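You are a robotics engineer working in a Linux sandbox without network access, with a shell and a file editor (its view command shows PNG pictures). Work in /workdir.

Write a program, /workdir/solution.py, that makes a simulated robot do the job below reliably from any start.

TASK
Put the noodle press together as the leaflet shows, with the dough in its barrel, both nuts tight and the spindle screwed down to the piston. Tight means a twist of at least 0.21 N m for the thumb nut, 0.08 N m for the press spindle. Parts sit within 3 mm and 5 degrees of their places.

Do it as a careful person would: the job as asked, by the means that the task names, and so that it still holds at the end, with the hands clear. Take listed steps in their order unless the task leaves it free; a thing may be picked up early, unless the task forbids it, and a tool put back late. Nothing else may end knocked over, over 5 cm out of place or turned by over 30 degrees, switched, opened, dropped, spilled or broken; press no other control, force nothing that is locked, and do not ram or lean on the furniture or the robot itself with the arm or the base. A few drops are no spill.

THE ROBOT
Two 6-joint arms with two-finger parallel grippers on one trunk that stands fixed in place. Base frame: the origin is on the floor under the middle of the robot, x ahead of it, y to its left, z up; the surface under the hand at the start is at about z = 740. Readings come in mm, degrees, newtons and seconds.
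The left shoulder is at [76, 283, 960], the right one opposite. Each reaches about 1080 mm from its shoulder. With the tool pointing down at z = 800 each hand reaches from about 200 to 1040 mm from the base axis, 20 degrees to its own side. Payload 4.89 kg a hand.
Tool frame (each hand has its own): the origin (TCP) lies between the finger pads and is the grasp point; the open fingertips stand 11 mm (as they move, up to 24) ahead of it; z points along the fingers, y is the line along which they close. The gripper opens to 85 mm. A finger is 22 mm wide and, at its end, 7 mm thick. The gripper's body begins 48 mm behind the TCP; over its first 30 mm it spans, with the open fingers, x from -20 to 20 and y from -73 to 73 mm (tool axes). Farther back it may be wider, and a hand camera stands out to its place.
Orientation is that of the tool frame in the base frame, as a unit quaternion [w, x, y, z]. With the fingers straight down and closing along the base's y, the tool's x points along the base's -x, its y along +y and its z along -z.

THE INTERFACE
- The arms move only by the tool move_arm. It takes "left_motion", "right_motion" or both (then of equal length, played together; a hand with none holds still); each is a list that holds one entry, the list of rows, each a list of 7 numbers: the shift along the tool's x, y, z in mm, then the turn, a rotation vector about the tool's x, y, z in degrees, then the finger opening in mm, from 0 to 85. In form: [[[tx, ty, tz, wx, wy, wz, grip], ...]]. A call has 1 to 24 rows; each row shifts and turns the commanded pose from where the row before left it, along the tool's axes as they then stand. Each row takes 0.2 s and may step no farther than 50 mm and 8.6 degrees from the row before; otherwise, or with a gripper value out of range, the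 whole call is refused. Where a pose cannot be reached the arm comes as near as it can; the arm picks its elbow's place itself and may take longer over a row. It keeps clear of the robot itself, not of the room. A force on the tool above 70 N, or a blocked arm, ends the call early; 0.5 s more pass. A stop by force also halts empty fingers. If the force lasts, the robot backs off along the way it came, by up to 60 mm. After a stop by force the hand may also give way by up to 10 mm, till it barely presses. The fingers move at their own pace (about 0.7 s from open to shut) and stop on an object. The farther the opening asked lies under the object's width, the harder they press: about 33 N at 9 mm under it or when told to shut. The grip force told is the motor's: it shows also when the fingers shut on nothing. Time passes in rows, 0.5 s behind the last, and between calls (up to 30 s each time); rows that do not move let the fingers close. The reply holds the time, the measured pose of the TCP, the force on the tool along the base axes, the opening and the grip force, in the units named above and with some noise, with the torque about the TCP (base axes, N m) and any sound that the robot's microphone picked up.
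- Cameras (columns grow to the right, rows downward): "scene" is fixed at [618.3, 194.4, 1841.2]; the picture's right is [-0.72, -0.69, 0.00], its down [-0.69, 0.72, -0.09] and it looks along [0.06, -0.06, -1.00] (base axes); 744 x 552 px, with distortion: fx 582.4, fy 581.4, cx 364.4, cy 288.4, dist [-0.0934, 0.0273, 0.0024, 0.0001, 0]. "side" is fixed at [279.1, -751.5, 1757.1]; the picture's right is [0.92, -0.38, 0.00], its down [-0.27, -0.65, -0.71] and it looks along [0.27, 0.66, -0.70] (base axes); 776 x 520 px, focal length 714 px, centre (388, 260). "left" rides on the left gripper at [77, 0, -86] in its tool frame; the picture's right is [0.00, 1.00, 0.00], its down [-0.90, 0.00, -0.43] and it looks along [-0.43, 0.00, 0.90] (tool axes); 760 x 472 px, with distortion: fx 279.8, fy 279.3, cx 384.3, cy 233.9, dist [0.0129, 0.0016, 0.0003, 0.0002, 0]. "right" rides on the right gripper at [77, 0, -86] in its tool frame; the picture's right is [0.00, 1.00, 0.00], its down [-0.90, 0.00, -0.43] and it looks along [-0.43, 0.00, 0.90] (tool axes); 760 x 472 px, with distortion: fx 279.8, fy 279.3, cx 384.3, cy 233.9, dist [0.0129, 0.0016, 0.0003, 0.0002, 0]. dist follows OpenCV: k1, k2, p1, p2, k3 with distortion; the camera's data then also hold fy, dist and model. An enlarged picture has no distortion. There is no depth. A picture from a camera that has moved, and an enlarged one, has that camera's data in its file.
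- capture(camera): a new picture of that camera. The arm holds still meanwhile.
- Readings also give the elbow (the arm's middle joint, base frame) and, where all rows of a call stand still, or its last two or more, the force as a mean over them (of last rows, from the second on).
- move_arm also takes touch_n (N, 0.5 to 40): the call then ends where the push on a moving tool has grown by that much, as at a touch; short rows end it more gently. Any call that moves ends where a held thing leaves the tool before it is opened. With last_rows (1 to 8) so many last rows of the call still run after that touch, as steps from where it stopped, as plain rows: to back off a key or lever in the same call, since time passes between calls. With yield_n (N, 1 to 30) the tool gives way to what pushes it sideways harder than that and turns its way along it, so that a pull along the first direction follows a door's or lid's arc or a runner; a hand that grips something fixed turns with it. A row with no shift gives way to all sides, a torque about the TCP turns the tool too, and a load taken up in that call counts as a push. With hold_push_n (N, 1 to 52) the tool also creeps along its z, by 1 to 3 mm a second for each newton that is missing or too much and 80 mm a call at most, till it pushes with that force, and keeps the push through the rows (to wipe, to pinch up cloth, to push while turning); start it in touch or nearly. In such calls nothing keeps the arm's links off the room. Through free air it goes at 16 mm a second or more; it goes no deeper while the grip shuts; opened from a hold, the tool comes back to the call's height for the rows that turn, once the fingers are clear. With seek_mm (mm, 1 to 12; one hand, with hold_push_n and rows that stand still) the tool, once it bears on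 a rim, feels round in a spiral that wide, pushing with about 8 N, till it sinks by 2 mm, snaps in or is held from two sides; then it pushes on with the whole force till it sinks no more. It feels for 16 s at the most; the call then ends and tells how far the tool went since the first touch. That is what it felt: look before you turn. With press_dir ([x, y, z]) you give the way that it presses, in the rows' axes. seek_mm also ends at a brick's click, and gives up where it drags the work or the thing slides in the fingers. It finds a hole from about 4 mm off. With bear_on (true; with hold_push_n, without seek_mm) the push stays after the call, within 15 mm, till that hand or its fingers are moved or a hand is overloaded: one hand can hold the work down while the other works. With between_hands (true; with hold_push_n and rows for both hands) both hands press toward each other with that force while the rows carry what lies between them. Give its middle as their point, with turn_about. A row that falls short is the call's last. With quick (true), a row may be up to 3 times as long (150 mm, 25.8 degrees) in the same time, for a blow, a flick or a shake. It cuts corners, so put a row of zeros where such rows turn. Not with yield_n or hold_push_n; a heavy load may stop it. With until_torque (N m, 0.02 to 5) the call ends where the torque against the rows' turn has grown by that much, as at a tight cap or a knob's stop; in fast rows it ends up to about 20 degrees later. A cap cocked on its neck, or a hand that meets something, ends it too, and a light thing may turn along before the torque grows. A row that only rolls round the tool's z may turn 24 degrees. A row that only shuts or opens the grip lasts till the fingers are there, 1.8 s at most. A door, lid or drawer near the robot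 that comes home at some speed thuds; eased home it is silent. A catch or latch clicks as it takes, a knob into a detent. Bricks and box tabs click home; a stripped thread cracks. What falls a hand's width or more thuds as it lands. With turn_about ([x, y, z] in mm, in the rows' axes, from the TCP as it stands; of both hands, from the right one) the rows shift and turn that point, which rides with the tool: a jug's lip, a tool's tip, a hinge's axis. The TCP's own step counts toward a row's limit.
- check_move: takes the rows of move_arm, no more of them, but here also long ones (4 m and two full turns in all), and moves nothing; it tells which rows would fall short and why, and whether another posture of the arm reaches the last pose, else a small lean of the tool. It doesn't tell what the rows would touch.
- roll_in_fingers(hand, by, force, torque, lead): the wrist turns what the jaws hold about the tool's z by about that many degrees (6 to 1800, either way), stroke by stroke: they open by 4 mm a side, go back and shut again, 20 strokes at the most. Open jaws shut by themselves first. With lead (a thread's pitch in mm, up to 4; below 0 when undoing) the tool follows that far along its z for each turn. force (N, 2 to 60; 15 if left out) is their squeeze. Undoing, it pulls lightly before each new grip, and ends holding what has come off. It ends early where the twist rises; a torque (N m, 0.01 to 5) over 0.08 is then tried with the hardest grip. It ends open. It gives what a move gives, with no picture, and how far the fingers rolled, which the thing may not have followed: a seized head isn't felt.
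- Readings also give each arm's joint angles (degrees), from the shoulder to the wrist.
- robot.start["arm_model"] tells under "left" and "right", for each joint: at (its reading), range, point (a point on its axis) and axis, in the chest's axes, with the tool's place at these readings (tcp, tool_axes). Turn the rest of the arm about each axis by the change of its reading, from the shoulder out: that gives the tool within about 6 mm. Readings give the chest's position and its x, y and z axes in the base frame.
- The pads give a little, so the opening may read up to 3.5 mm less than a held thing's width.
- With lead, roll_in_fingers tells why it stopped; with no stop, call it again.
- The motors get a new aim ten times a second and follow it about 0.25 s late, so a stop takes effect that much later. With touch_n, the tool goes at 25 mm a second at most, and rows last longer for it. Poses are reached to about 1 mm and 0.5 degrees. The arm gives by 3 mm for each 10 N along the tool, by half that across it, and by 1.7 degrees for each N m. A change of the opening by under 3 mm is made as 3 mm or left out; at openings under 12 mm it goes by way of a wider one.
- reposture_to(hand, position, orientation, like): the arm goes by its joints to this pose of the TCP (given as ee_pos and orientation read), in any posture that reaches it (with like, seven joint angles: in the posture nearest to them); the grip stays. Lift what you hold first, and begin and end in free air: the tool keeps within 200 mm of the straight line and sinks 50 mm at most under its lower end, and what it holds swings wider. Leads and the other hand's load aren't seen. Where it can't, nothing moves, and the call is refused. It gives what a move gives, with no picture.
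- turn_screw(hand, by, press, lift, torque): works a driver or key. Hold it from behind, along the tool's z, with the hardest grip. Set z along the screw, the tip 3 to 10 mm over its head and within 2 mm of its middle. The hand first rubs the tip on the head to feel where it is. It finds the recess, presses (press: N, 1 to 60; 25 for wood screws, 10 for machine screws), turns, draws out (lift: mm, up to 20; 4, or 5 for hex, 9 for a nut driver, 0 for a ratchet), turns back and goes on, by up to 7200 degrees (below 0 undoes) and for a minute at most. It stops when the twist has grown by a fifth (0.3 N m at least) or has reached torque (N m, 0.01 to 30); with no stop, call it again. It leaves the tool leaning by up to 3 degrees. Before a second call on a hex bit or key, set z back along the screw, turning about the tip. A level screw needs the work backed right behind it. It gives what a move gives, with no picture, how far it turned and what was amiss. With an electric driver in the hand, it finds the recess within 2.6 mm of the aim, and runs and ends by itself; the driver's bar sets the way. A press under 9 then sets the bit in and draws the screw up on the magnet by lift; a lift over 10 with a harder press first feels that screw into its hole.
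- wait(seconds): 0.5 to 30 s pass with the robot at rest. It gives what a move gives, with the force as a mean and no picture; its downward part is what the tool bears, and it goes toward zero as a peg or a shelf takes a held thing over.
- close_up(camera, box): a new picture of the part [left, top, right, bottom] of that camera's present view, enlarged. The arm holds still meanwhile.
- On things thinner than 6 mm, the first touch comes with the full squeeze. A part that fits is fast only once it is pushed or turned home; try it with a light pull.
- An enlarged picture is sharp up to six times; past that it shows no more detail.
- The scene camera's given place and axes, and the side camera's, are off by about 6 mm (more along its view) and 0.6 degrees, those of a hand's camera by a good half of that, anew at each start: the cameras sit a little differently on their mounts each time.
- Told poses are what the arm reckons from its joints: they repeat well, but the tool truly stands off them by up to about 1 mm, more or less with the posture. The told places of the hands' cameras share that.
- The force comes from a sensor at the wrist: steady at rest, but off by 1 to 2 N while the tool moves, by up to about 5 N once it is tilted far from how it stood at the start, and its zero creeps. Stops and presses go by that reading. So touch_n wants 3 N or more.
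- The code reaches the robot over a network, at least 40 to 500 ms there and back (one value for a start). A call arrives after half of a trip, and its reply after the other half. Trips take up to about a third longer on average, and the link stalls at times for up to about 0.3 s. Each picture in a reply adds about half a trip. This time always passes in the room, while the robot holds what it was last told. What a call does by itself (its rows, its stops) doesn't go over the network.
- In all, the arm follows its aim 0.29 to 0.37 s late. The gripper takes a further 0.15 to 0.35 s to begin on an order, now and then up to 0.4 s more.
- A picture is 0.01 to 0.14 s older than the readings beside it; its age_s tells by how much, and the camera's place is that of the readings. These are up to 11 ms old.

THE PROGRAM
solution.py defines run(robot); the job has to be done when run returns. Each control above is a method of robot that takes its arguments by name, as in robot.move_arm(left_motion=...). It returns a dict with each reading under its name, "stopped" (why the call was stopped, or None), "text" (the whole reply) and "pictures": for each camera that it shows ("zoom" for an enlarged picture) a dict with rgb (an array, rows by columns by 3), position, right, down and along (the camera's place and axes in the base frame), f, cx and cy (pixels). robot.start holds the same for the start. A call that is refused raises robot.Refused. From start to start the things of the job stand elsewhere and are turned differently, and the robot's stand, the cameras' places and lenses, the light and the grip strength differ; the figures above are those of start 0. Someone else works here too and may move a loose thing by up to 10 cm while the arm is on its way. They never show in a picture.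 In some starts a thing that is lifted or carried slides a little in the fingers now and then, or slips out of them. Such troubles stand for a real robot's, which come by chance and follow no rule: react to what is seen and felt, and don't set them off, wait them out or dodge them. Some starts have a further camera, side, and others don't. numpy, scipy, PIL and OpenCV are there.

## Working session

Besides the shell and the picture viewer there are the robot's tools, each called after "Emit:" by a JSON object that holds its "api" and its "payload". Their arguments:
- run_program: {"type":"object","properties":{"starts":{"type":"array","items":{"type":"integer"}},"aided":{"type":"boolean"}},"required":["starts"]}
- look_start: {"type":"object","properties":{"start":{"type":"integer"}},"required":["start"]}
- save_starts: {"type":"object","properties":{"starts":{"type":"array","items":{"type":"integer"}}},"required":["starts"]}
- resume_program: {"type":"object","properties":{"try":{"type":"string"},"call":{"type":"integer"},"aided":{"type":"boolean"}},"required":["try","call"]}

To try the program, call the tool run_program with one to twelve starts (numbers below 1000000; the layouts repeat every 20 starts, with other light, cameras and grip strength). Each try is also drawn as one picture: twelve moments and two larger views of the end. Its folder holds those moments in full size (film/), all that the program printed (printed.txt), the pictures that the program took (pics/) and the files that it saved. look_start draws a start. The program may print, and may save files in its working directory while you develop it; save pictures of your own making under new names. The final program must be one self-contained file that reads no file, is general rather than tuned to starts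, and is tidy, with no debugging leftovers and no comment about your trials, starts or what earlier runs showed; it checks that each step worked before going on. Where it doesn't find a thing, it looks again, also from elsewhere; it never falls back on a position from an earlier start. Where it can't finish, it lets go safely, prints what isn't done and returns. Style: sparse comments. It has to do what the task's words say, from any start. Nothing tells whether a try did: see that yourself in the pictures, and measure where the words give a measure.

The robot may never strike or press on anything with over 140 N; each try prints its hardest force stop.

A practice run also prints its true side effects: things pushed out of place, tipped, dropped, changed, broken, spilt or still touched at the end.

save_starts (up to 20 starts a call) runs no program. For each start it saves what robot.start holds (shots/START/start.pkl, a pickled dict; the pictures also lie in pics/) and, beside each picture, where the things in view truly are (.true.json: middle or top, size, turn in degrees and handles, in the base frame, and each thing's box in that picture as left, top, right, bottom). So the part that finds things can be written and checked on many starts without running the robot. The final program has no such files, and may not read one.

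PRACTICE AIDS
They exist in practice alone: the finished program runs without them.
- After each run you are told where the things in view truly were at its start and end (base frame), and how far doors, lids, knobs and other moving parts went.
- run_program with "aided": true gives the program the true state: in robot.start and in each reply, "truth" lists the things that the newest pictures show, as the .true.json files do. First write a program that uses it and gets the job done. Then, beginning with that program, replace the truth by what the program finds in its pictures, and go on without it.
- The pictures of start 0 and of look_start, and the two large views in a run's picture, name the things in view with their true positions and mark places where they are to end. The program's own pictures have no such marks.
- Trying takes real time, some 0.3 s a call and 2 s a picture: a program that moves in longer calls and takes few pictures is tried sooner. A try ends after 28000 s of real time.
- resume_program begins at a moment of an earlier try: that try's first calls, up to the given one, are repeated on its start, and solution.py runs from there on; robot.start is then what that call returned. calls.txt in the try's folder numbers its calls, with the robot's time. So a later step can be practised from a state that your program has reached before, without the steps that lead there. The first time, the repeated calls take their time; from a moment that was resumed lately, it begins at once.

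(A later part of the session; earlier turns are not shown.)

```bash
cd /workdir && ls -la . src tools exp runs view
```

```text
.:
total 56
drwxr-xr-x 10 agent agent 4096 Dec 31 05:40 .
drwxr-xr-x 22 root  root  4096 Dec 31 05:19 ..
drwxr-xr-x  2 agent agent 4096 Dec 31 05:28 exp
drwxr-xr-x  2 agent agent 4096 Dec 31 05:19 pics
drwxr-xr-x 11 agent agent 4096 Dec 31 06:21 runs
drwxr-xr-x 22 agent agent 4096 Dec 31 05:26 shots
-rw-r--r--  1 agent agent 5359 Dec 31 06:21 solution.py
drwxr-xr-x  2 agent agent 4096 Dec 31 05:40 src
drwxr-xr-x  3 agent agent 4096 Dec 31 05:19 start0
drwxr-xr-x  2 agent agent 4096 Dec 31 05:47 tools
drwxr-xr-x  2 agent agent 4096 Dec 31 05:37 view

exp:
total 12
drwxr-xr-x  2 agent agent 4096 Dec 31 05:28 .
drwxr-xr-x 10 agent agent 4096 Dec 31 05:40 ..
-rw-r--r--  1 agent agent 3659 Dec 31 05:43 lib0.py

runs:
total 44
drwxr-xr-x 11 agent agent 4096 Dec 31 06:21 .
drwxr-xr-x 10 agent agent 4096 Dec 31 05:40 ..
drwxr-xr-x  4 agent agent 4096 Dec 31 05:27 002_start11
drwxr-xr-x  4 agent agent 4096 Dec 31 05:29 003_start11
drwxr-xr-x  4 agent agent 4096 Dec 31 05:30 004_start11
drwxr-xr-x  4 agent agent 4096 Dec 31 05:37 005_start11
drwxr-xr-x  4 agent agent 4096 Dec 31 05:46 006_start18
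drwxr-xr-x  4 agent agent 4096 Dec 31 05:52 007_start18
drwxr-xr-x  4 agent agent 4096 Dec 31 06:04 008_start18
drwxr-xr-x  4 agent agent 4096 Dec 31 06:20 009_start18
drwxr-xr-x  4 agent agent 4096 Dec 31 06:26 010_start18

src:
total 20
drwxr-xr-x  2 agent agent 4096 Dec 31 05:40 .
drwxr-xr-x 10 agent agent 4096 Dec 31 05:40 ..
-rw-r--r--  1 agent agent 9797 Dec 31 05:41 10_geometry.py

tools:
total 32
drwxr-xr-x  2 agent agent 4096 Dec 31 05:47 .
drwxr-xr-x 10 agent agent 4096 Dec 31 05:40 ..
-rw-r--r--  1 agent agent  283 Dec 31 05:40 dev.py
-rw-r--r--  1 agent agent 3386 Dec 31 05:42 measure.py
-rw-r--r--  1 agent agent  717 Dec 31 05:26 mont.py
-rw-r--r--  1 agent agent  681 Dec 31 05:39 ortho.py
-rw-r--r--  1 agent agent  451 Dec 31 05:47 show.py
-rw-r--r--  1 agent agent  256 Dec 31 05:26 truth.py

view:
total 9960
drwxr-xr-x  2 agent agent    4096 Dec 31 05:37 .
drwxr-xr-x 10 agent agent    4096 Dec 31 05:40 ..
-rw-r--r--  1 agent agent 1056151 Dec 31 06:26 a.png
-rw-r--r--  1 agent agent 3853278 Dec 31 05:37 b.png
-rw-r--r--  1 agent agent 5277578 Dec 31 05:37 c.png
```

```bash
cd /workdir && cat src/10_geometry.py && cat exp/lib0.py && cat tools/measure.py tools/dev.py tools/truth.py tools/show.py tools/mont.py tools/ortho.py
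```

```text
"""Assembles the noodle press: finds each part by its outline, plans a grasp, fits it and checks it."""
import itertools
from collections import namedtuple

import cv2
import numpy as np
from scipy.spatial import cKDTree
from scipy.spatial.transform import Rotation

norm = np.linalg.norm
UP = np.array([0.0, 0.0, 1.0])


# ---------------------------------------------------------------- poses (4 x 4, mm and degrees)

def shift(x=0.0, y=0.0, z=0.0):
    T = np.eye(4)
    T[:3, 3] = x, y, z
    return T


def turn(x=0.0, y=0.0, z=0.0):
    T = np.eye(4)
    T[:3, :3] = cv2.Rodrigues(np.radians([x, y, z]).astype(float))[0]
    return T


def inv(T):
    out = np.eye(4)
    out[:3, :3] = T[:3, :3].T
    out[:3, 3] = -T[:3, :3].T @ T[:3, 3]
    return out


def apply(T, X):
    return np.asarray(X, float) @ T[:3, :3].T + T[:3, 3]


def at(T, position):
    out = T.copy()
    out[:3, 3] = position
    return out


def rotvec(T):
    return np.degrees(Rotation.from_matrix(T[:3, :3]).as_rotvec())


def unit(v):
    return v / (norm(v, axis=-1, keepdims=True) + 1e-12)


def wrap(angle):
    return (angle + 180) % 360 - 180


def heading(v):
    return np.degrees(np.arctan2(v[1], v[0]))


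def lean(T):
    return np.degrees(np.arccos(np.clip(T[2, 2], -1, 1)))


def between(A, B, share):
    return at(A @ turn(*(rotvec(inv(A) @ B) * share)), A[:3, 3] + share * (B[:3, 3] - A[:3, 3]))


def spread(low, high, step):
    n = max(1, int(np.ceil(abs(high - low) / step)))
    return low + (np.arange(n) + 0.5) * (high - low) / n


# ---------------------------------------------------------------- solids

def rounded_loop(length, width, corner, step):
    """Points and outward normals round a rectangle with rounded corners."""
    a, b = length / 2 - corner, width / 2 - corner
    centres = np.array([[a, b], [-a, b], [-a, -b], [a, -b]])
    points, normals = [], []
    for k in range(4):
        if corner > 0:
            angle = spread(k * np.pi / 2, (k + 1) * np.pi / 2, min(step / corner, 0.8))
            n = np.c_[np.cos(angle), np.sin(angle)]
            points.append(centres[k] + corner * n)
            normals.append(n)
        side = centres[(k + 1) % 4] - centres[k]
        if norm(side) > 1e-6:
            share = spread(0, 1, step / norm(side))[:, None]
            n = np.tile(unit(np.array([side[1], -side[0]])), (len(share), 1))
            points.append(centres[k] + share * side + corner * n)
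            normals.append(n)
    return np.vstack(points), np.vstack(normals)


def rounded_distance(xy, length, width, corner):
    qx, qy = np.abs(xy[..., 0]) - length / 2 + corner, np.abs(xy[..., 1]) - width / 2 + corner
    return np.hypot(np.maximum(qx, 0), np.maximum(qy, 0)) + np.minimum(np.maximum(qx, qy), 0) - corner


def lifted(xy, z):
    return np.c_[xy, np.broadcast_to(z, len(xy))]


def level_edge(xy, normals, z):
    return np.c_[lifted(xy, z), -normals[:, 1], normals[:, 0], np.zeros(len(xy))]


class Lathe:
    """A solid turned about z; the profile lists (radius, height) anticlockwise."""

    def __init__(self, paint, profile, frame=np.eye(4)):
        self.paint, self.frame = paint, frame
        self.profile = np.array(profile, float)
        self.sides = list(zip(self.profile, np.roll(self.profile, -1, 0)))
        self.origin = np.array([-20.0, self.profile[:, 1].min() - 4])
        polygon = self.profile.copy()
        polygon[polygon[:, 0] == 0, 0] = -19
        mask = np.zeros(((polygon.max(0) + 4 - self.origin) * 10).astype(int)[::-1], np.uint8)
        cv2.fillPoly(mask, [np.round((polygon - self.origin) * 10).astype(np.int32)], 1)
        self.table = (cv2.distanceTransform(1 - mask, cv2.DIST_L2, 5)
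                      - cv2.distanceTransform(mask, cv2.DIST_L2, 5)) / 10

    def distance(self, X):
        column = ((np.hypot(X[..., 0], X[..., 1]) - self.origin[0]) * 10 + 0.5).astype(int)
        row = ((X[..., 2] - self.origin[1]) * 10 + 0.5).astype(int)
        return self.table[row.clip(0, self.table.shape[0] - 1), column.clip(0, self.table.shape[1] - 1)]

    def creases(self, step):
        return [level_edge(*rounded_loop(2 * r, 2 * r, r, step), z) for r, z in self.profile if r > 0]

    def limbs(self, eye, step):
        edges = []
        for a, b in self.sides:
            if b[1] - a[1] < 2.5:
                continue
            cosine = (a[0] + (b[0] - a[0]) / (b[1] - a[1]) * (eye[2] - a[1])) / (norm(eye[:2]) + 1e-9)
            if abs(cosine) < 0.95:
                rz = a + spread(0, 1, step / norm(b - a))[:, None] * (b - a)
                for sign in (1, -1):
                    angle = np.arctan2(eye[1], eye[0]) + sign * np.arccos(cosine)
                    plane = np.array([[np.cos(angle), np.sin(angle), 0], UP])
                    edges.append(np.c_[rz @ plane, np.tile(unit(b - a) @ plane, (len(rz), 1))])
        return edges

    def skin(self, step):
        patches = []
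        for a, b in self.sides:
            if a[0] + b[0] > 0:
                slope = unit(b - a)
                for r, z in a + spread(0, 1, step / norm(b - a))[:, None] * (b - a):
                    xy, n = rounded_loop(2 * r, 2 * r, r, step)
                    patches.append(np.c_[lifted(xy, z), lifted(n * slope[1], -slope[0])])
        return patches


class Slab:
    """A rounded rectangle between two heights; a hole is (x, width, corner radius, chamfer)."""

    def __init__(self, paint, length, width, low, high, corner=0.0, holes=(), frame=np.eye(4), bevel=0.0):
        self.paint, self.frame, self.bevel = paint, frame, bevel
        self.size, self.low, self.high, self.holes = (length, width, corner), low, high, holes

    def distance(self, X):
        above = X[..., 2] - self.high
        d = rounded_distance(X, *self.size)
        d = np.maximum(np.maximum(d, (d + above + self.bevel) * 0.7), np.maximum(self.low - X[..., 2], above))
        for x, width, corner, chamfer in self.holes:
            inner = -rounded_distance(X - [x, 0, 0], width, width, corner)
            d = np.maximum(d, np.maximum(inner, (inner + above + chamfer) * 0.7))
        return d

    def creases(self, step):
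        length, width, corner = self.size
        edges = [level_edge(*rounded_loop(length - 2 * less, width - 2 * less, max(corner - less, 0), step), z)
                 for less, z in {(0, self.low), (0, self.high - self.bevel), (self.bevel, self.high)}]
        for x, width, corner, chamfer in self.holes:
            for wider, z in {(0, self.high - chamfer), (chamfer, self.high), (0, self.low + chamfer)}:
                xy, n = rounded_loop(width + 2 * wider, width + 2 * wider, corner and corner + wider, step)
                edges.append(level_edge(xy + [x, 0], n, z))
        return edges

    def limbs(self, eye, step):
        length, width, corner = self.size
        xy = rounded_loop(length, width, max(corner, 0.01), 2.0)[0]
        bearing = wrap(heading((xy - eye[:2]).T) - heading(-eye[:2]))
        z = spread(self.low, self.high - self.bevel, step)
        return [np.c_[lifted(np.tile(xy[k], (len(z), 1)), z), np.tile(UP, (len(z), 1))]
                for k in (bearing.argmin(), bearing.argmax()) if np.ptp(bearing) < 170]

    def skin(self, step):
        length, width, _ = self.size
        xy, n = rounded_loop(*self.size, step)
        patches = [np.c_[lifted(xy, z), lifted(n, 0)] for z in spread(self.low, self.high, step)]
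        xy = np.array(list(itertools.product(spread(-length / 2, length / 2, step),
                                             spread(-width / 2, width / 2, step))))
        xy = xy[self.distance(lifted(xy, self.high - 1)) < -0.5]
        return patches + [np.c_[lifted(xy, z), lifted(0 * xy, up)] for z, up in ((self.low, -1), (self.high, 1))]


def moved(T, rows):
    return np.c_[apply(T, rows[:, :3]), rows[:, 3:6] @ T[:3, :3].T, rows[:, 6:]]


class Shape:
    """A union of solids. Edges are rows of point and tangent, the skin rows of point and normal."""

    def __init__(self, *solids):
        self.solids, self.cache = solids, {}
        skins = [moved(s.frame, np.vstack(s.skin(4.0))) for s in solids]
        skin = np.vstack(skins)
        bare = self.distance(skin[:, :3] + 0.5 * skin[:, 3:]) > 0
        self.skin = skin[bare]
        self.paints = np.repeat([s.paint for s in solids], [len(s) for s in skins])[bare]
        self.points = np.vstack([self.skin[:, :3], self.creases(4.0)[:, :3]])
        self.middle = (self.points.min(0) + self.points.max(0)) / 2
        self.radius = norm(self.points - self.middle, axis=1).max()

    def distance(self, X):
        return np.min([s.distance(apply(inv(s.frame), X)) for s in self.solids], axis=0)

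    def creases(self, step):
        if step not in self.cache:
            self.cache[step] = np.vstack([moved(s.frame, np.vstack(s.creases(step))) for s in self.solids])
        return self.cache[step]

    def hides(self, X, eye):
        ray = unit(eye - X)
        nearest = ((self.middle - X) * ray).sum(1)
        miss = norm(X + nearest[:, None] * ray - self.middle, axis=1)
        half = np.sqrt(np.maximum(self.radius ** 2 - miss ** 2, 0))
        crossing = (half > 0) & (nearest + half > 0)
        first, last = np.maximum(nearest - half, 0.5)[crossing, None], (nearest + half)[crossing, None]
        way = first + (last - first) * np.linspace(0, 1, int(20 + self.radius / 3)) ** np.where(first < 1, 2, 1)
        hidden = np.zeros(len(X), bool)
        hidden[crossing] = (self.distance(X[crossing, None] + way[..., None] * ray[crossing, None]) < -0.25).any(1)
        return hidden

    def outline(self, eye, step):
        limbs = [moved(s.frame, edge) for s in self.solids for edge in s.limbs(apply(inv(s.frame), eye), step)]
        edges = np.vstack([self.creases(step)] + limbs)
        return edges[~self.hides(edges[:, :3], eye)]
import numpy as np, cv2, time, pickle, os
from scipy.spatial.transform import Rotation as Rot
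def rv(v): return Rot.from_rotvec(np.radians(v)).as_matrix()
def down(yaw=0): return rv([0,0,yaw])@np.diag([-1.,1,-1])
class Arm:
    def __init__(s,robot,side,st):
        s.r=robot; s.side=side; s.st=st; s.grip=85. if st[side+'_gripper_force']<3 else 0.
    def upd(s,r):
        s.st.update({k:v for k,v in r.items()}); return r
    @property
    def p(s): return np.array(s.st[s.side+'_ee_pos'],float)
    @property
    def R(s):
        q=s.st[s.side+'_orientation']; return Rot.from_quat([q[1],q[2],q[3],q[0]]).as_matrix()
    @property
    def F(s): return np.array(s.st[s.side+'_wrist_force'])
    @property
    def M(s): return np.array(s.st[s.side+'_moment'])
    @property
    def w(s): return s.st[s.side+'_grip_width']
    def info(s,tag=''):
        print(tag,'t',s.st['t'],'p',s.p,'F',s.F,'M',s.M,'w',s.w,'gf',s.st[s.side+'_gripper_force'],'q',s.st[s.side+'_joint angles'],'stop',s.st['stopped'])
    def rows(s,rows,**kw):
        for i in range(0,len(rows),24):
            r=s.upd(s.r.move_arm(**{s.side+'_motion':[[[float(x) for x in row] for row in rows[i:i+24]]]},**kw))
            if r['stopped']: break
        return r
    def go(s,p=None,R=None,grip=None,step=40,turn=8,**kw):
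        if grip is not None: s.grip=grip
        p0,R0=s.p,s.R
        p=p0 if p is None else np.array(p,float); R=R0 if R is None else R
        w=np.degrees(Rot.from_matrix(R0.T@R).as_rotvec())
        n=int(max(1,np.ceil(np.linalg.norm(p-p0)/step),np.ceil(np.linalg.norm(w)/turn)))
        rows=[]
        for i in range(n):
            rows.append([*((R0@rv(w*i/n)).T@(p-p0)/n),*(w/n),s.grip])
        return s.rows(rows,**kw)
    def setgrip(s,g):
        s.grip=g; return s.rows([[0,0,0,0,0,0,g]])
    def cap(s): return s.r.capture(camera=s.side)['pictures'][s.side]
    def zoom(s,X,rad):
        R,p=s.R,s.p
        c=p+R@[77,0,-86]; A=R@np.array([[0,1,0],[-.902,0,-.4316],[-.4316,0,.902]]).T
        v=A.T@(np.array(X)-c); u=v[:2]/v[2]*280+[384,234]; h=max(rad/v[2]*280,39)
        b=[u[0]-h*1.61,u[1]-h,u[0]+h*1.61,u[1]+h]
        return s.r.close_up(camera=s.side,box=[int(x) for x in np.clip(b,0,[760,472,760,472])])['pictures']['zoom']
    def aim(s,X,R,dist):
        c=np.array(X)-R@np.array([-.4316,0,.902])*dist
        return s.go(c-R@[77,0,-86],R)
def fixzoom(robot,cam,pic,X,rad):
    A=np.array([pic['right'],pic['down'],pic['along']]); v=A@(np.array(X)-pic['position'])
    u=v[:2]/v[2]*pic['f']+[pic['cx'],pic['cy']]; h=rad/v[2]*pic['f']
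    return robot.close_up(camera=cam,box=[int(u[0]-h*1.35),int(u[1]-h),int(u[0]+h*1.35),int(u[1]+h)])['pictures']['zoom']
def arms(robot):
    st=dict(robot.start)
    if 'left_ee_pos' not in st: st.update(robot.wait(seconds=0.5))
    return Arm(robot,'left',st),Arm(robot,'right',st)
out=[]
def keep(tag,a,pic):
    pic=dict(pic); pic.update(tag=tag,side=a.side,p=a.p,R=a.R,st={k:v for k,v in a.st.items() if k not in('pictures','truth','text','arm_model')}); out.append(pic)
    pickle.dump(out,open('pics.pkl','wb'))
def extra(r):
    return ' | '.join(l for l in r['text'].split('\n') if not l.startswith(('left_','right_','chest','t:')))
def truth(robot,names):
    r=robot.capture(camera='side')
    print('TRUTH',[(t['name'],t['centre'],t['yaw'],t['tilt'],t['foot_top_z']) for t in r['truth'] if any(n in t['name'] for n in names)])
def lower(a,dz,touch=8,step=2):
    d=a.R.T@[0,0,-1.]; n=int(np.ceil(dz/step))
    r=a.rows([[*(d*dz/n),0,0,0,a.grip]]*n,touch_n=touch); a.info('lower'); print(extra(r)[150:])
def put(a,p,R,**kw):
    a.go(p,R,**kw)
    if np.linalg.norm(a.p-p)>0.6: a.go(p,R)
# dev-only generic fitter: params -> list of (rgb, projector, edges in world)
from dev import *
from scipy.ndimage import map_coordinates
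def camT(p):
    T=np.eye(4); T[:3,:3]=Rotation.from_matrix(np.array([p['right'],p['down'],p['along']]).T).as_matrix(); T[:3,3]=p['position']; return T
def prj(p,T,X):
    v=apply(inv(T),X); return v[:,:2]/v[:,2:]*p['f']+[p['cx'],p['cy']]
def nudge(v): return shift(*v[:3])@turn(*v[3:6])
def peaks(p,uv,n,rng):
    if 'sm' not in p: p['sm']=cv2.GaussianBlur(p['rgb'].astype(np.float32),(0,0),1.0)
    o=np.arange(-rng-2,rng+3); t=np.c_[-n[:,1],n[:,0]]
    S=0
    for k in(-2,0,2):
        q=(uv[:,None]+o[None,:,None]*n[:,None]+k*t[:,None]).astype(np.float32)
        S=S+cv2.remap(p['sm'],q[...,0],q[...,1],cv2.INTER_LINEAR,borderMode=cv2.BORDER_REPLICATE)/3
    g=norm(S[:,2:]-S[:,:-2],axis=2)/2
    a,b,c=g[:,:-2],g[:,1:-1],g[:,2:]
    off=o[2:-2]+np.clip(0.5*(a-c)/np.minimum(a-2*b+c,-1e-6),-.5,.5)
    sc=np.where((b>=a)&(b>c)&(b>1.2),b/(b+3),0)*np.exp(-.5*(off/(rng/2))**2)
    k=sc.argmax(1); i=np.arange(len(k))
    return off[i,k],np.where(sc[i,k]>0,b[i,k]/(b[i,k]+4),0)
def alledges(solids,eye,step):
    return np.vstack([moved(s.frame,e) for s in solids for e in s.creases(step)+s.limbs(apply(inv(s.frame),eye),step)])
def gfit(P,x,build,place,free,ranges=(16,10,6,4,3,3),step=1.5,hide=None,out=None,prior=0.05):
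    """x: dict; build(x)->solids; place(x,i)->(camT,objT)"""
    x={**{k:0 for k in free},**x}; x0=dict(x)
    for rng in ranges:
        sh=Shape(*build(x)); J=[];r=[];W=[];ims=[]
        alt={k:{**x,k:x[k]+0.02} for k in free}; asol={k:build(alt[k]) if not k.startswith('_') else None for k in free}
        for i,p in enumerate(P):
            C,O=place(x,i); eye=apply(inv(O),C[:3,3]); E=sh.outline(eye,step)
            if hide: E=E[~hide(x,i,apply(O,E[:,:3]),C[:3,3])]
            uv=prj(p,C,apply(O,E[:,:3])); ok=(uv>3).all(1)&(uv<np.array(p['rgb'].shape[1::-1])-4).all(1); E=E[ok];uv=uv[ok]
            t=unit(prj(p,C,apply(O,E[:,:3]+.1*E[:,3:]))-uv); n=np.c_[t[:,1],-t[:,0]]
            off,w=peaks(p,uv,n,rng); cols=[]
            for k in free:
                C2,O2=place(alt[k],i); X=E[:,:3]
                if asol[k] is not None:
                    A=alledges(asol[k],eye,0.25);B=alledges(sh.solids,eye,0.25)
                    def foot(A):
                        a=A[cKDTree(A[:,:3]).query(X)[1]]; return a[:,:3]+((X-a[:,:3])*a[:,3:]).sum(1)[:,None]*a[:,3:]
                    X=X+foot(A)-foot(B)
                cols.append(((prj(p,C2,apply(O2,X))-uv)*n).sum(1)/.02)
            J.append(np.array(cols).T.reshape(len(uv),-1)); r.append(off); W.append(w/(1+(off/(rng/3))**2))
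            im=cv2.resize(cv2.cvtColor(np.clip(p['rgb']*1.3,0,255).astype(np.uint8),cv2.COLOR_RGB2BGR),None,fx=2,fy=2)
            for u,ww in zip(uv,W[-1]): cv2.circle(im,tuple(np.round(u*2+.5).astype(int)),1,(0,255,0) if ww>.15 else (255,0,255),-1)
            ims.append(im)
        per=[np.sqrt((w*a*a).sum()/w.sum()) for w,a in zip(W,r)]
        J=np.vstack(J);r=np.concatenate(r);W=np.concatenate(W)
        H=J.T@(J*W[:,None])+prior*np.eye(len(free))
        d=np.linalg.solve(H,J.T@(W*r)+prior*np.array([x0[k]-x[k] for k in free]))
        for k,dd in zip(free,d): x[k]+=dd
    print('rms',np.array(per)); print({k:round(float(v),2) for k,v in x.items() if k in free})
    if out: mont(ims[:6],out,2,980)
    return x
import sys,glob,pickle,numpy as np,cv2,types
sys.path.insert(0,'/workdir/tools')
np.set_printoptions(precision=2,suppress=True,linewidth=170)
from mont import mont
from truth import truth
for _f in sorted(glob.glob('/workdir/src/*.py')):
    exec(compile(open(_f).read(),_f,'exec'))
import json,glob
def truth(s):
    T={}
    for f in glob.glob(f'/workdir/shots/{s}/pics/*.true.json'):
        for t in json.load(open(f))['things']:
            T[(t['name'],tuple(t.get('centre',t.get('top',[]))))]=t
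    return [T[k] for k in sorted(T)]
import pickle,sys,cv2,numpy as np
from mont import mont
P=pickle.load(open(sys.argv[1]+'/pics.pkl','rb'))
def im(i):
    a=cv2.cvtColor(P[i]['rgb'],cv2.COLOR_RGB2BGR).copy(); cv2.putText(a,f"{i} {P[i]['tag']} f={P[i]['f']}",(4,16),0,0.6,(0,255,255),1); return a
if len(sys.argv)==2: print([(i,p['tag']) for i,p in enumerate(P)])
else: mont([im(int(i)) for i in (sys.argv[4:] or range(len(P)))],'/workdir/view/a.png',int(sys.argv[2]),int(sys.argv[3]))
import sys,cv2,numpy as np
def mont(files,out,cols=2,w=760):
    ims=[]
    for f in files:
        im=cv2.imread(f) if isinstance(f,str) else f
        s=w/im.shape[1]
        im=cv2.resize(im,None,fx=s,fy=s,interpolation=cv2.INTER_AREA if s<1 else cv2.INTER_CUBIC)
        if isinstance(f,str): cv2.putText(im,f[-40:],(4,14),0,0.45,(0,255,255),1)
        ims.append(im)
    h=max(i.shape[0] for i in ims)
    rows=(len(ims)+cols-1)//cols
    M=np.zeros((rows*h,cols*w,3),np.uint8)
    for k,i in enumerate(ims):
        M[k//cols*h:k//cols*h+i.shape[0],k%cols*w:k%cols*w+min(w,i.shape[1])]=i[:,:w]
    cv2.imwrite(out,M)
if __name__=='__main__':
    mont(sys.argv[4:],sys.argv[1],int(sys.argv[2]),int(sys.argv[3]))
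import numpy as np,cv2
def proj(p,X):
    A=np.array([p['right'],p['down'],p['along']]); v=(X-p['position'])@A.T
    x,y=v[...,0]/v[...,2],v[...,1]/v[...,2]
    if 'dist' in p:
        k1,k2,p1,p2,k3=p['dist']; r=x*x+y*y; g=1+r*(k1+r*(k2+r*k3))
        x,y=x*g+2*p1*x*y+p2*(r+2*x*x),y*g+p1*(r+2*y*y)+2*p2*x*y
    return np.stack([x*p['f']+p['cx'],y*p.get('fy',p['f'])+p['cy']],-1)
def ortho(p,z,xr=(1250,250),yr=(900,-750),s=1.):
    xs=np.arange(xr[0],xr[1],-s); ys=np.arange(yr[0],yr[1],-s)
    X=np.stack(np.broadcast_arrays(xs[:,None],ys[None,:],z),-1).astype(float)
    uv=proj(p,X).astype(np.float32)
    return cv2.remap(p['rgb'],uv[...,0],uv[...,1],cv2.INTER_LINEAR),xs,ys
```

View /workdir/view/a.png

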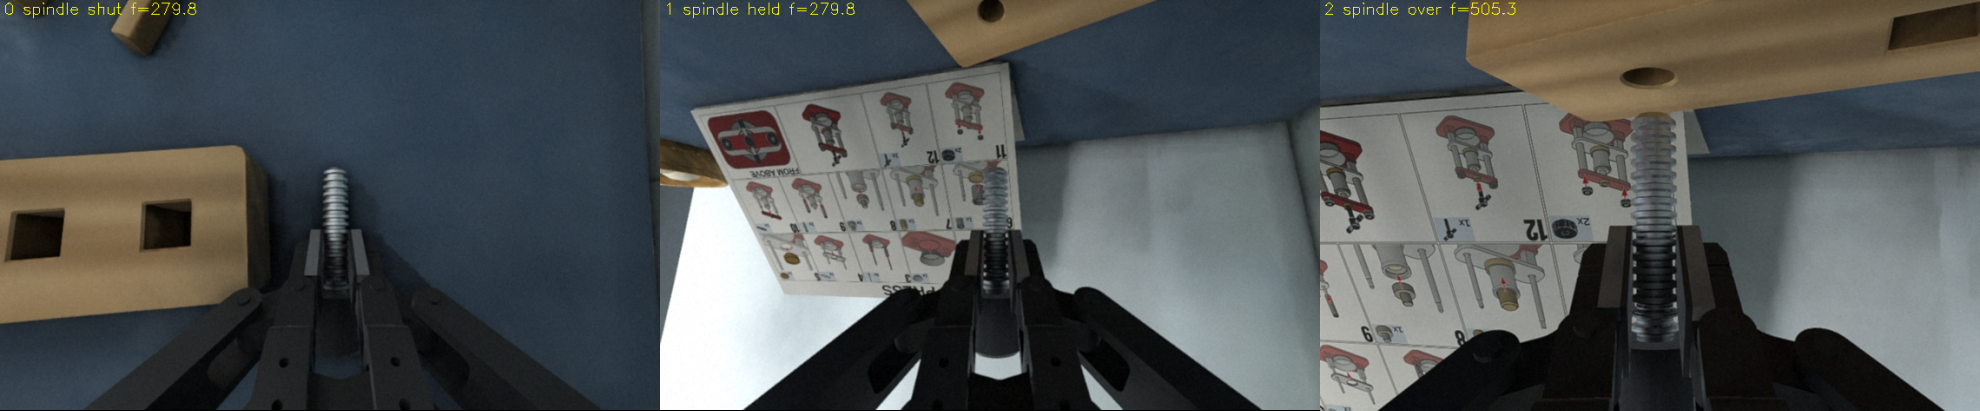

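```bash
cd /workdir && sed -n '/^def run/,$p' solution.py && cat runs/010_start18/printed.txt | cut -c1-600 && tail -12 runs/010_start18/calls.txt | cut -c1-200
```

```text
def run(robot):
    L,a=arms(robot)
    Z=lambda g:[0,0,0,0,0,0,g]
    a.rows([[0,0,0,0,0,-21,0]]*5); a.info()
    lower(a,12,5,1)
    for k in range(8):
        r=a.rows(([[0,0,.7,0,0,0,0]] if k==0 else [])+[[0,0,1.25/15,0,0,24,0]]*14,until_torque=0.1); a.info('turn')
        if r['stopped']: print(extra(r)); break
        try: a.rows([Z(40)]+[[0,0,0,0,0,-48,40]]*7+[Z(40),Z(0)],quick=True)
        except robot.Refused as e:
            print(e); a.rows([Z(40)]+[[0,0,0,0,0,-24,40]]*14+[Z(40),Z(0)])
        a.info('back')
    truth(robot,['nut'])
    r=a.rows([Z(0)]*3); a.info('still')
    r=a.rows([[0,0,0,0,0,2,0]]*24,until_torque=max(.02,0.3-a.M[2])); a.info('tight'); print(extra(r));r=a.rows([Z(0)]*3); a.info('still')
    a.setgrip(44); truth(robot,['nut']); a.go(a.p+[0,0,80]); a.go([450,-380,1080],down(0))
    a=L; c=np.array([721,476,754.]); ax=rv([0,0,-172+180])@[1,0,0]
    S=np.array([[0,0,-1.],np.cross(ax,[0,0,-1.]),ax]).T; tip=c-46*ax
    a.go([650,480,1000],down(8),30)
    R=down(8)@rv([0,35,0]); print(R[:,2],ax)
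    g=tip+ax*48-R[:,2]*15+[0,0,1]
    a.go(g-R[:,2]*60,R); put(a,g,R,step=10); a.setgrip(0); a.info('spindle'); keep('spindle shut',a,a.cap())
    a.go(g+[0,0,150],R); truth(robot,['spindle'])
    G=S.T@R; o=S.T@(g-tip)
    S2=rv([0,0,-20])@np.array([ax,np.cross([0,0,1.],ax),[0,0,1.]]).T; hole=np.array([732,347,778.])+rv([0,0,-78])@[75,0,0]
    a.go(hole+S2@o+[0,0,100],S2@G); keep('spindle held',a,a.cap()); truth(robot,['spindle','holder'])
    a.go(hole+S2@o+[0,0,10],S2@G); keep('spindle over',a,a.zoom(hole+[0,0,40],60)); truth(robot,['spindle','holder']); print(hole)
    fixzoom(robot,'scene',robot.capture(camera='scene')['pictures']['scene'],hole,70)
 t 406.1 p [610.6  -6.4 971.2] F [ 0.5  0.5 -0.1] M [-0.08  0.08  0.03] w 29.9 gf 31.4 q [25.7, 28.4, 0.0, 79.6, 108.1, 90.0, -169.1] stop None
lower t 408.5 p [610.1  -6.3 968.2] F [0.4 0.9 1.1] M [-0.01  0.06  0.02] w 29.9 gf 31.9 q [25.7, 28.5, 0.0, 79.9, 108.5, 90.0, -169.6] stop stopped in row 7 (right hand): the force on the tool changed by as much as was asked; the commanded pose now lies on the row's line, as far along as the tool got
the commanded pose now lies on the row's line, as far along as the tool got
turn t 413.3 p [610.   -6.1 966.9] F [0.4 0.9 3.1] M [-0.02  0.08  0.05] w 29.9 gf 32.3 q [25.8, 28.5, 0.0, 80.0, 108.7, 90.1, 166.8] stop None
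row 2 steps farther than a row can; nothing moved
back t 419.2 p [610.   -6.2 965.9] F [0.4 0.8 0.4] M [-0.09  0.08  0.02] w 29.6 gf 32.2 q [25.8, 28.6, 0.0, 79.9, 108.5, 90.1, -169.3] stop None
turn t 423.8 p [610.1  -6.4 964.9] F [-0.3  0.9  0.3] M [-0.09  0.08  0.05] w 29.6 gf 31.6 q [25.7, 28.6, 0.0, 80.2, 108.9, 90.0, 166.6] stop None
row 2 steps farther than a row can; nothing moved
back t 429.6 p [610.1  -6.2 964.9] F [0.1 0.9 0.9] M [-0.09  0.06  0.02] w 28.9 gf 31.7 q [25.7, 28.7, 0.0, 80.1, 108.8, 90.1, -169.2] stop None
turn t 435.0 p [610.2  -6.1 963.6] F [0.5 0.3 0.3] M [-0.02  0.11  0.06] w 28.9 gf 31.6 q [25.8, 28.7, 0.0, 80.2, 109.0, 90.1, 166.5] stop None
row 2 steps farther than a row can; nothing moved
back t 440.9 p [609.9  -6.3 963.3] F [0.2 0.4 0.1] M [0.02 0.06 0.02] w 29.6 gf 32.1 q [25.7, 28.7, 0.0, 80.2, 108.9, 89.9, -169.6] stop None
turn t 445.4 p [610.   -6.3 961.9] F [ 0.2  0.3 -0.1] M [-0.04  0.06  0.04] w 29.6 gf 31.6 q [25.7, 28.8, 0.0, 80.4, 109.2, 90.0, 166.5] stop None
row 2 steps farther than a row can; nothing moved
back t 451.2 p [610.1  -6.1 962. ] F [0.6 0.8 0.9] M [-0.06  0.09  0.03] w 29.9 gf 31.6 q [25.8, 28.9, 0.0, 80.1, 108.9, 90.2, -169.3] stop None
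turn t 455.0 p [609.9  -6.3 960.9] F [0.9 1.2 3.2] M [-0.06  0.16  0.05] w 29.9 gf 31.7 q [25.7, 28.8, 0.0, 80.6, 109.5, 90.1, 166.7] stop None
row 2 steps farther than a row can; nothing moved
back t 460.8 p [610.1  -6.4 960. ] F [0.6 0.9 0.4] M [-0.04  0.12  0.03] w 29.6 gf 31.5 q [25.7, 28.9, 0.0, 80.4, 109.2, 90.1, -169.5] stop None
turn t 464.6 p [610.2  -6.3 958.8] F [-0.1  1.2  0. ] M [-0.05  0.07  0.05] w 29.6 gf 32.2 q [25.7, 28.9, 0.0, 80.7, 109.7, 90.0, 166.6] stop None
row 2 steps farther than a row can; nothing moved
back t 470.6 p [610.2  -6.1 958.8] F [0.4 1.  0.1] M [-0.09  0.09  0.02] w 29.2 gf 31.8 q [25.7, 29.0, 0.0, 80.5, 109.4, 89.9, -169.4] stop None
turn t 473.1 p [610.   -6.6 958.3] F [ 0.7 -0.9  0.3] M [-0.13  0.12 -0.2 ] w 28.9 gf 31.5 q [25.7, 28.8, 0.0, 80.9, 109.9, 89.9, -16.0] stop stopped in row 8 (right hand): the torque grew by the amount asked; the commanded pose is now the measured one
right joints allow a turn about the tool's z of: [190.0, -150.0] | stopped in row 8 (right hand): the torque grew by the amount asked; the commanded pose is now the measured one
TRUTH [('thumb nut', [611.0, -6.0, 942.0], 1.0, 0, [934.0, 951.0]), ('thumb nut', [425.0, -388.0, 748.0], -35.0, 0, [740.0, 757.0])]
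still t 475.2 p [609.9  -6.3 958.3] F [ 0.3 -1.9 -0.1] M [-0.12  0.06 -0.16] w 28.9 gf 32.3 q [25.7, 28.8, 0.0, 80.9, 109.9, 89.9, -20.1] stop None
tight t 479.2 p [609.7  -6.1 958.3] F [ 0.1 -0.4  0.4] M [ 0.    0.09 -0.17] w 28.9 gf 31.8 q [25.8, 28.9, 0.0, 80.8, 109.9, 90.0, -7.3] stop stopped in row 8 (right hand): the torque grew by the amount asked; the commanded pose is now the measured one
right joints allow a turn about the tool's z of: [180.0, -160.0] | stopped in row 8 (right hand): the torque grew by the amount asked; the commanded pose is now the measured one
still t 480.8 p [609.7  -6.1 958.3] F [0.4 0.4 0.4] M [-0.03  0.06 -0.11] w 28.9 gf 32.0 q [25.8, 28.8, 0.0, 80.9, 109.9, 90.0, -7.5] stop None
TRUTH [('thumb nut', [610.0, -6.0, 942.0], -11.0, 0, [934.0, 951.0]), ('thumb nut', [425.0, -388.0, 748.0], -35.0, 0, [740.0, 757.0])]
[-0.56799443 -0.07982641 -0.81915204] [0.99026807 0.1391731  0.        ]
spindle t 495.8 p [732.  477.7 768.5] F [0.7 0.4 3. ] M [-0.06  0.07  0.09] w 13.6 gf 31.7 q [-15.0, 58.1, 0.0, 56.1, 79.7, 93.9, -5.7] stop None
TRUTH [('press spindle', [723.0, 476.0, 902.0], 65.0, 91, [887.0, 917.0])]
TRUTH [('press spindle', [749.0, 273.0, 926.0], 167.0, 0, [880.0, 972.0]), ('column holder', [735.0, 332.0, 759.0], -78.0, 0, [740.0, 778.0])]
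TRUTH [('press spindle', [750.0, 273.0, 836.0], 167.0, 0, [789.0, 882.0]), ('column holder', [735.0, 332.0, 759.0], -78.0, 0, [740.0, 778.0])]
[747.59337681 273.63892994 778.        ]
259 495.8 s move_arm
260 496.1 s capture
261 498.0 s move_arm
262 498.3 s capture
263 501.9 s move_arm
264 502.1 s capture
265 502.6 s capture
266 504.3 s move_arm
267 504.6 s close_up
268 505.0 s capture
269 505.5 s capture
270 505.9 s close_up
```

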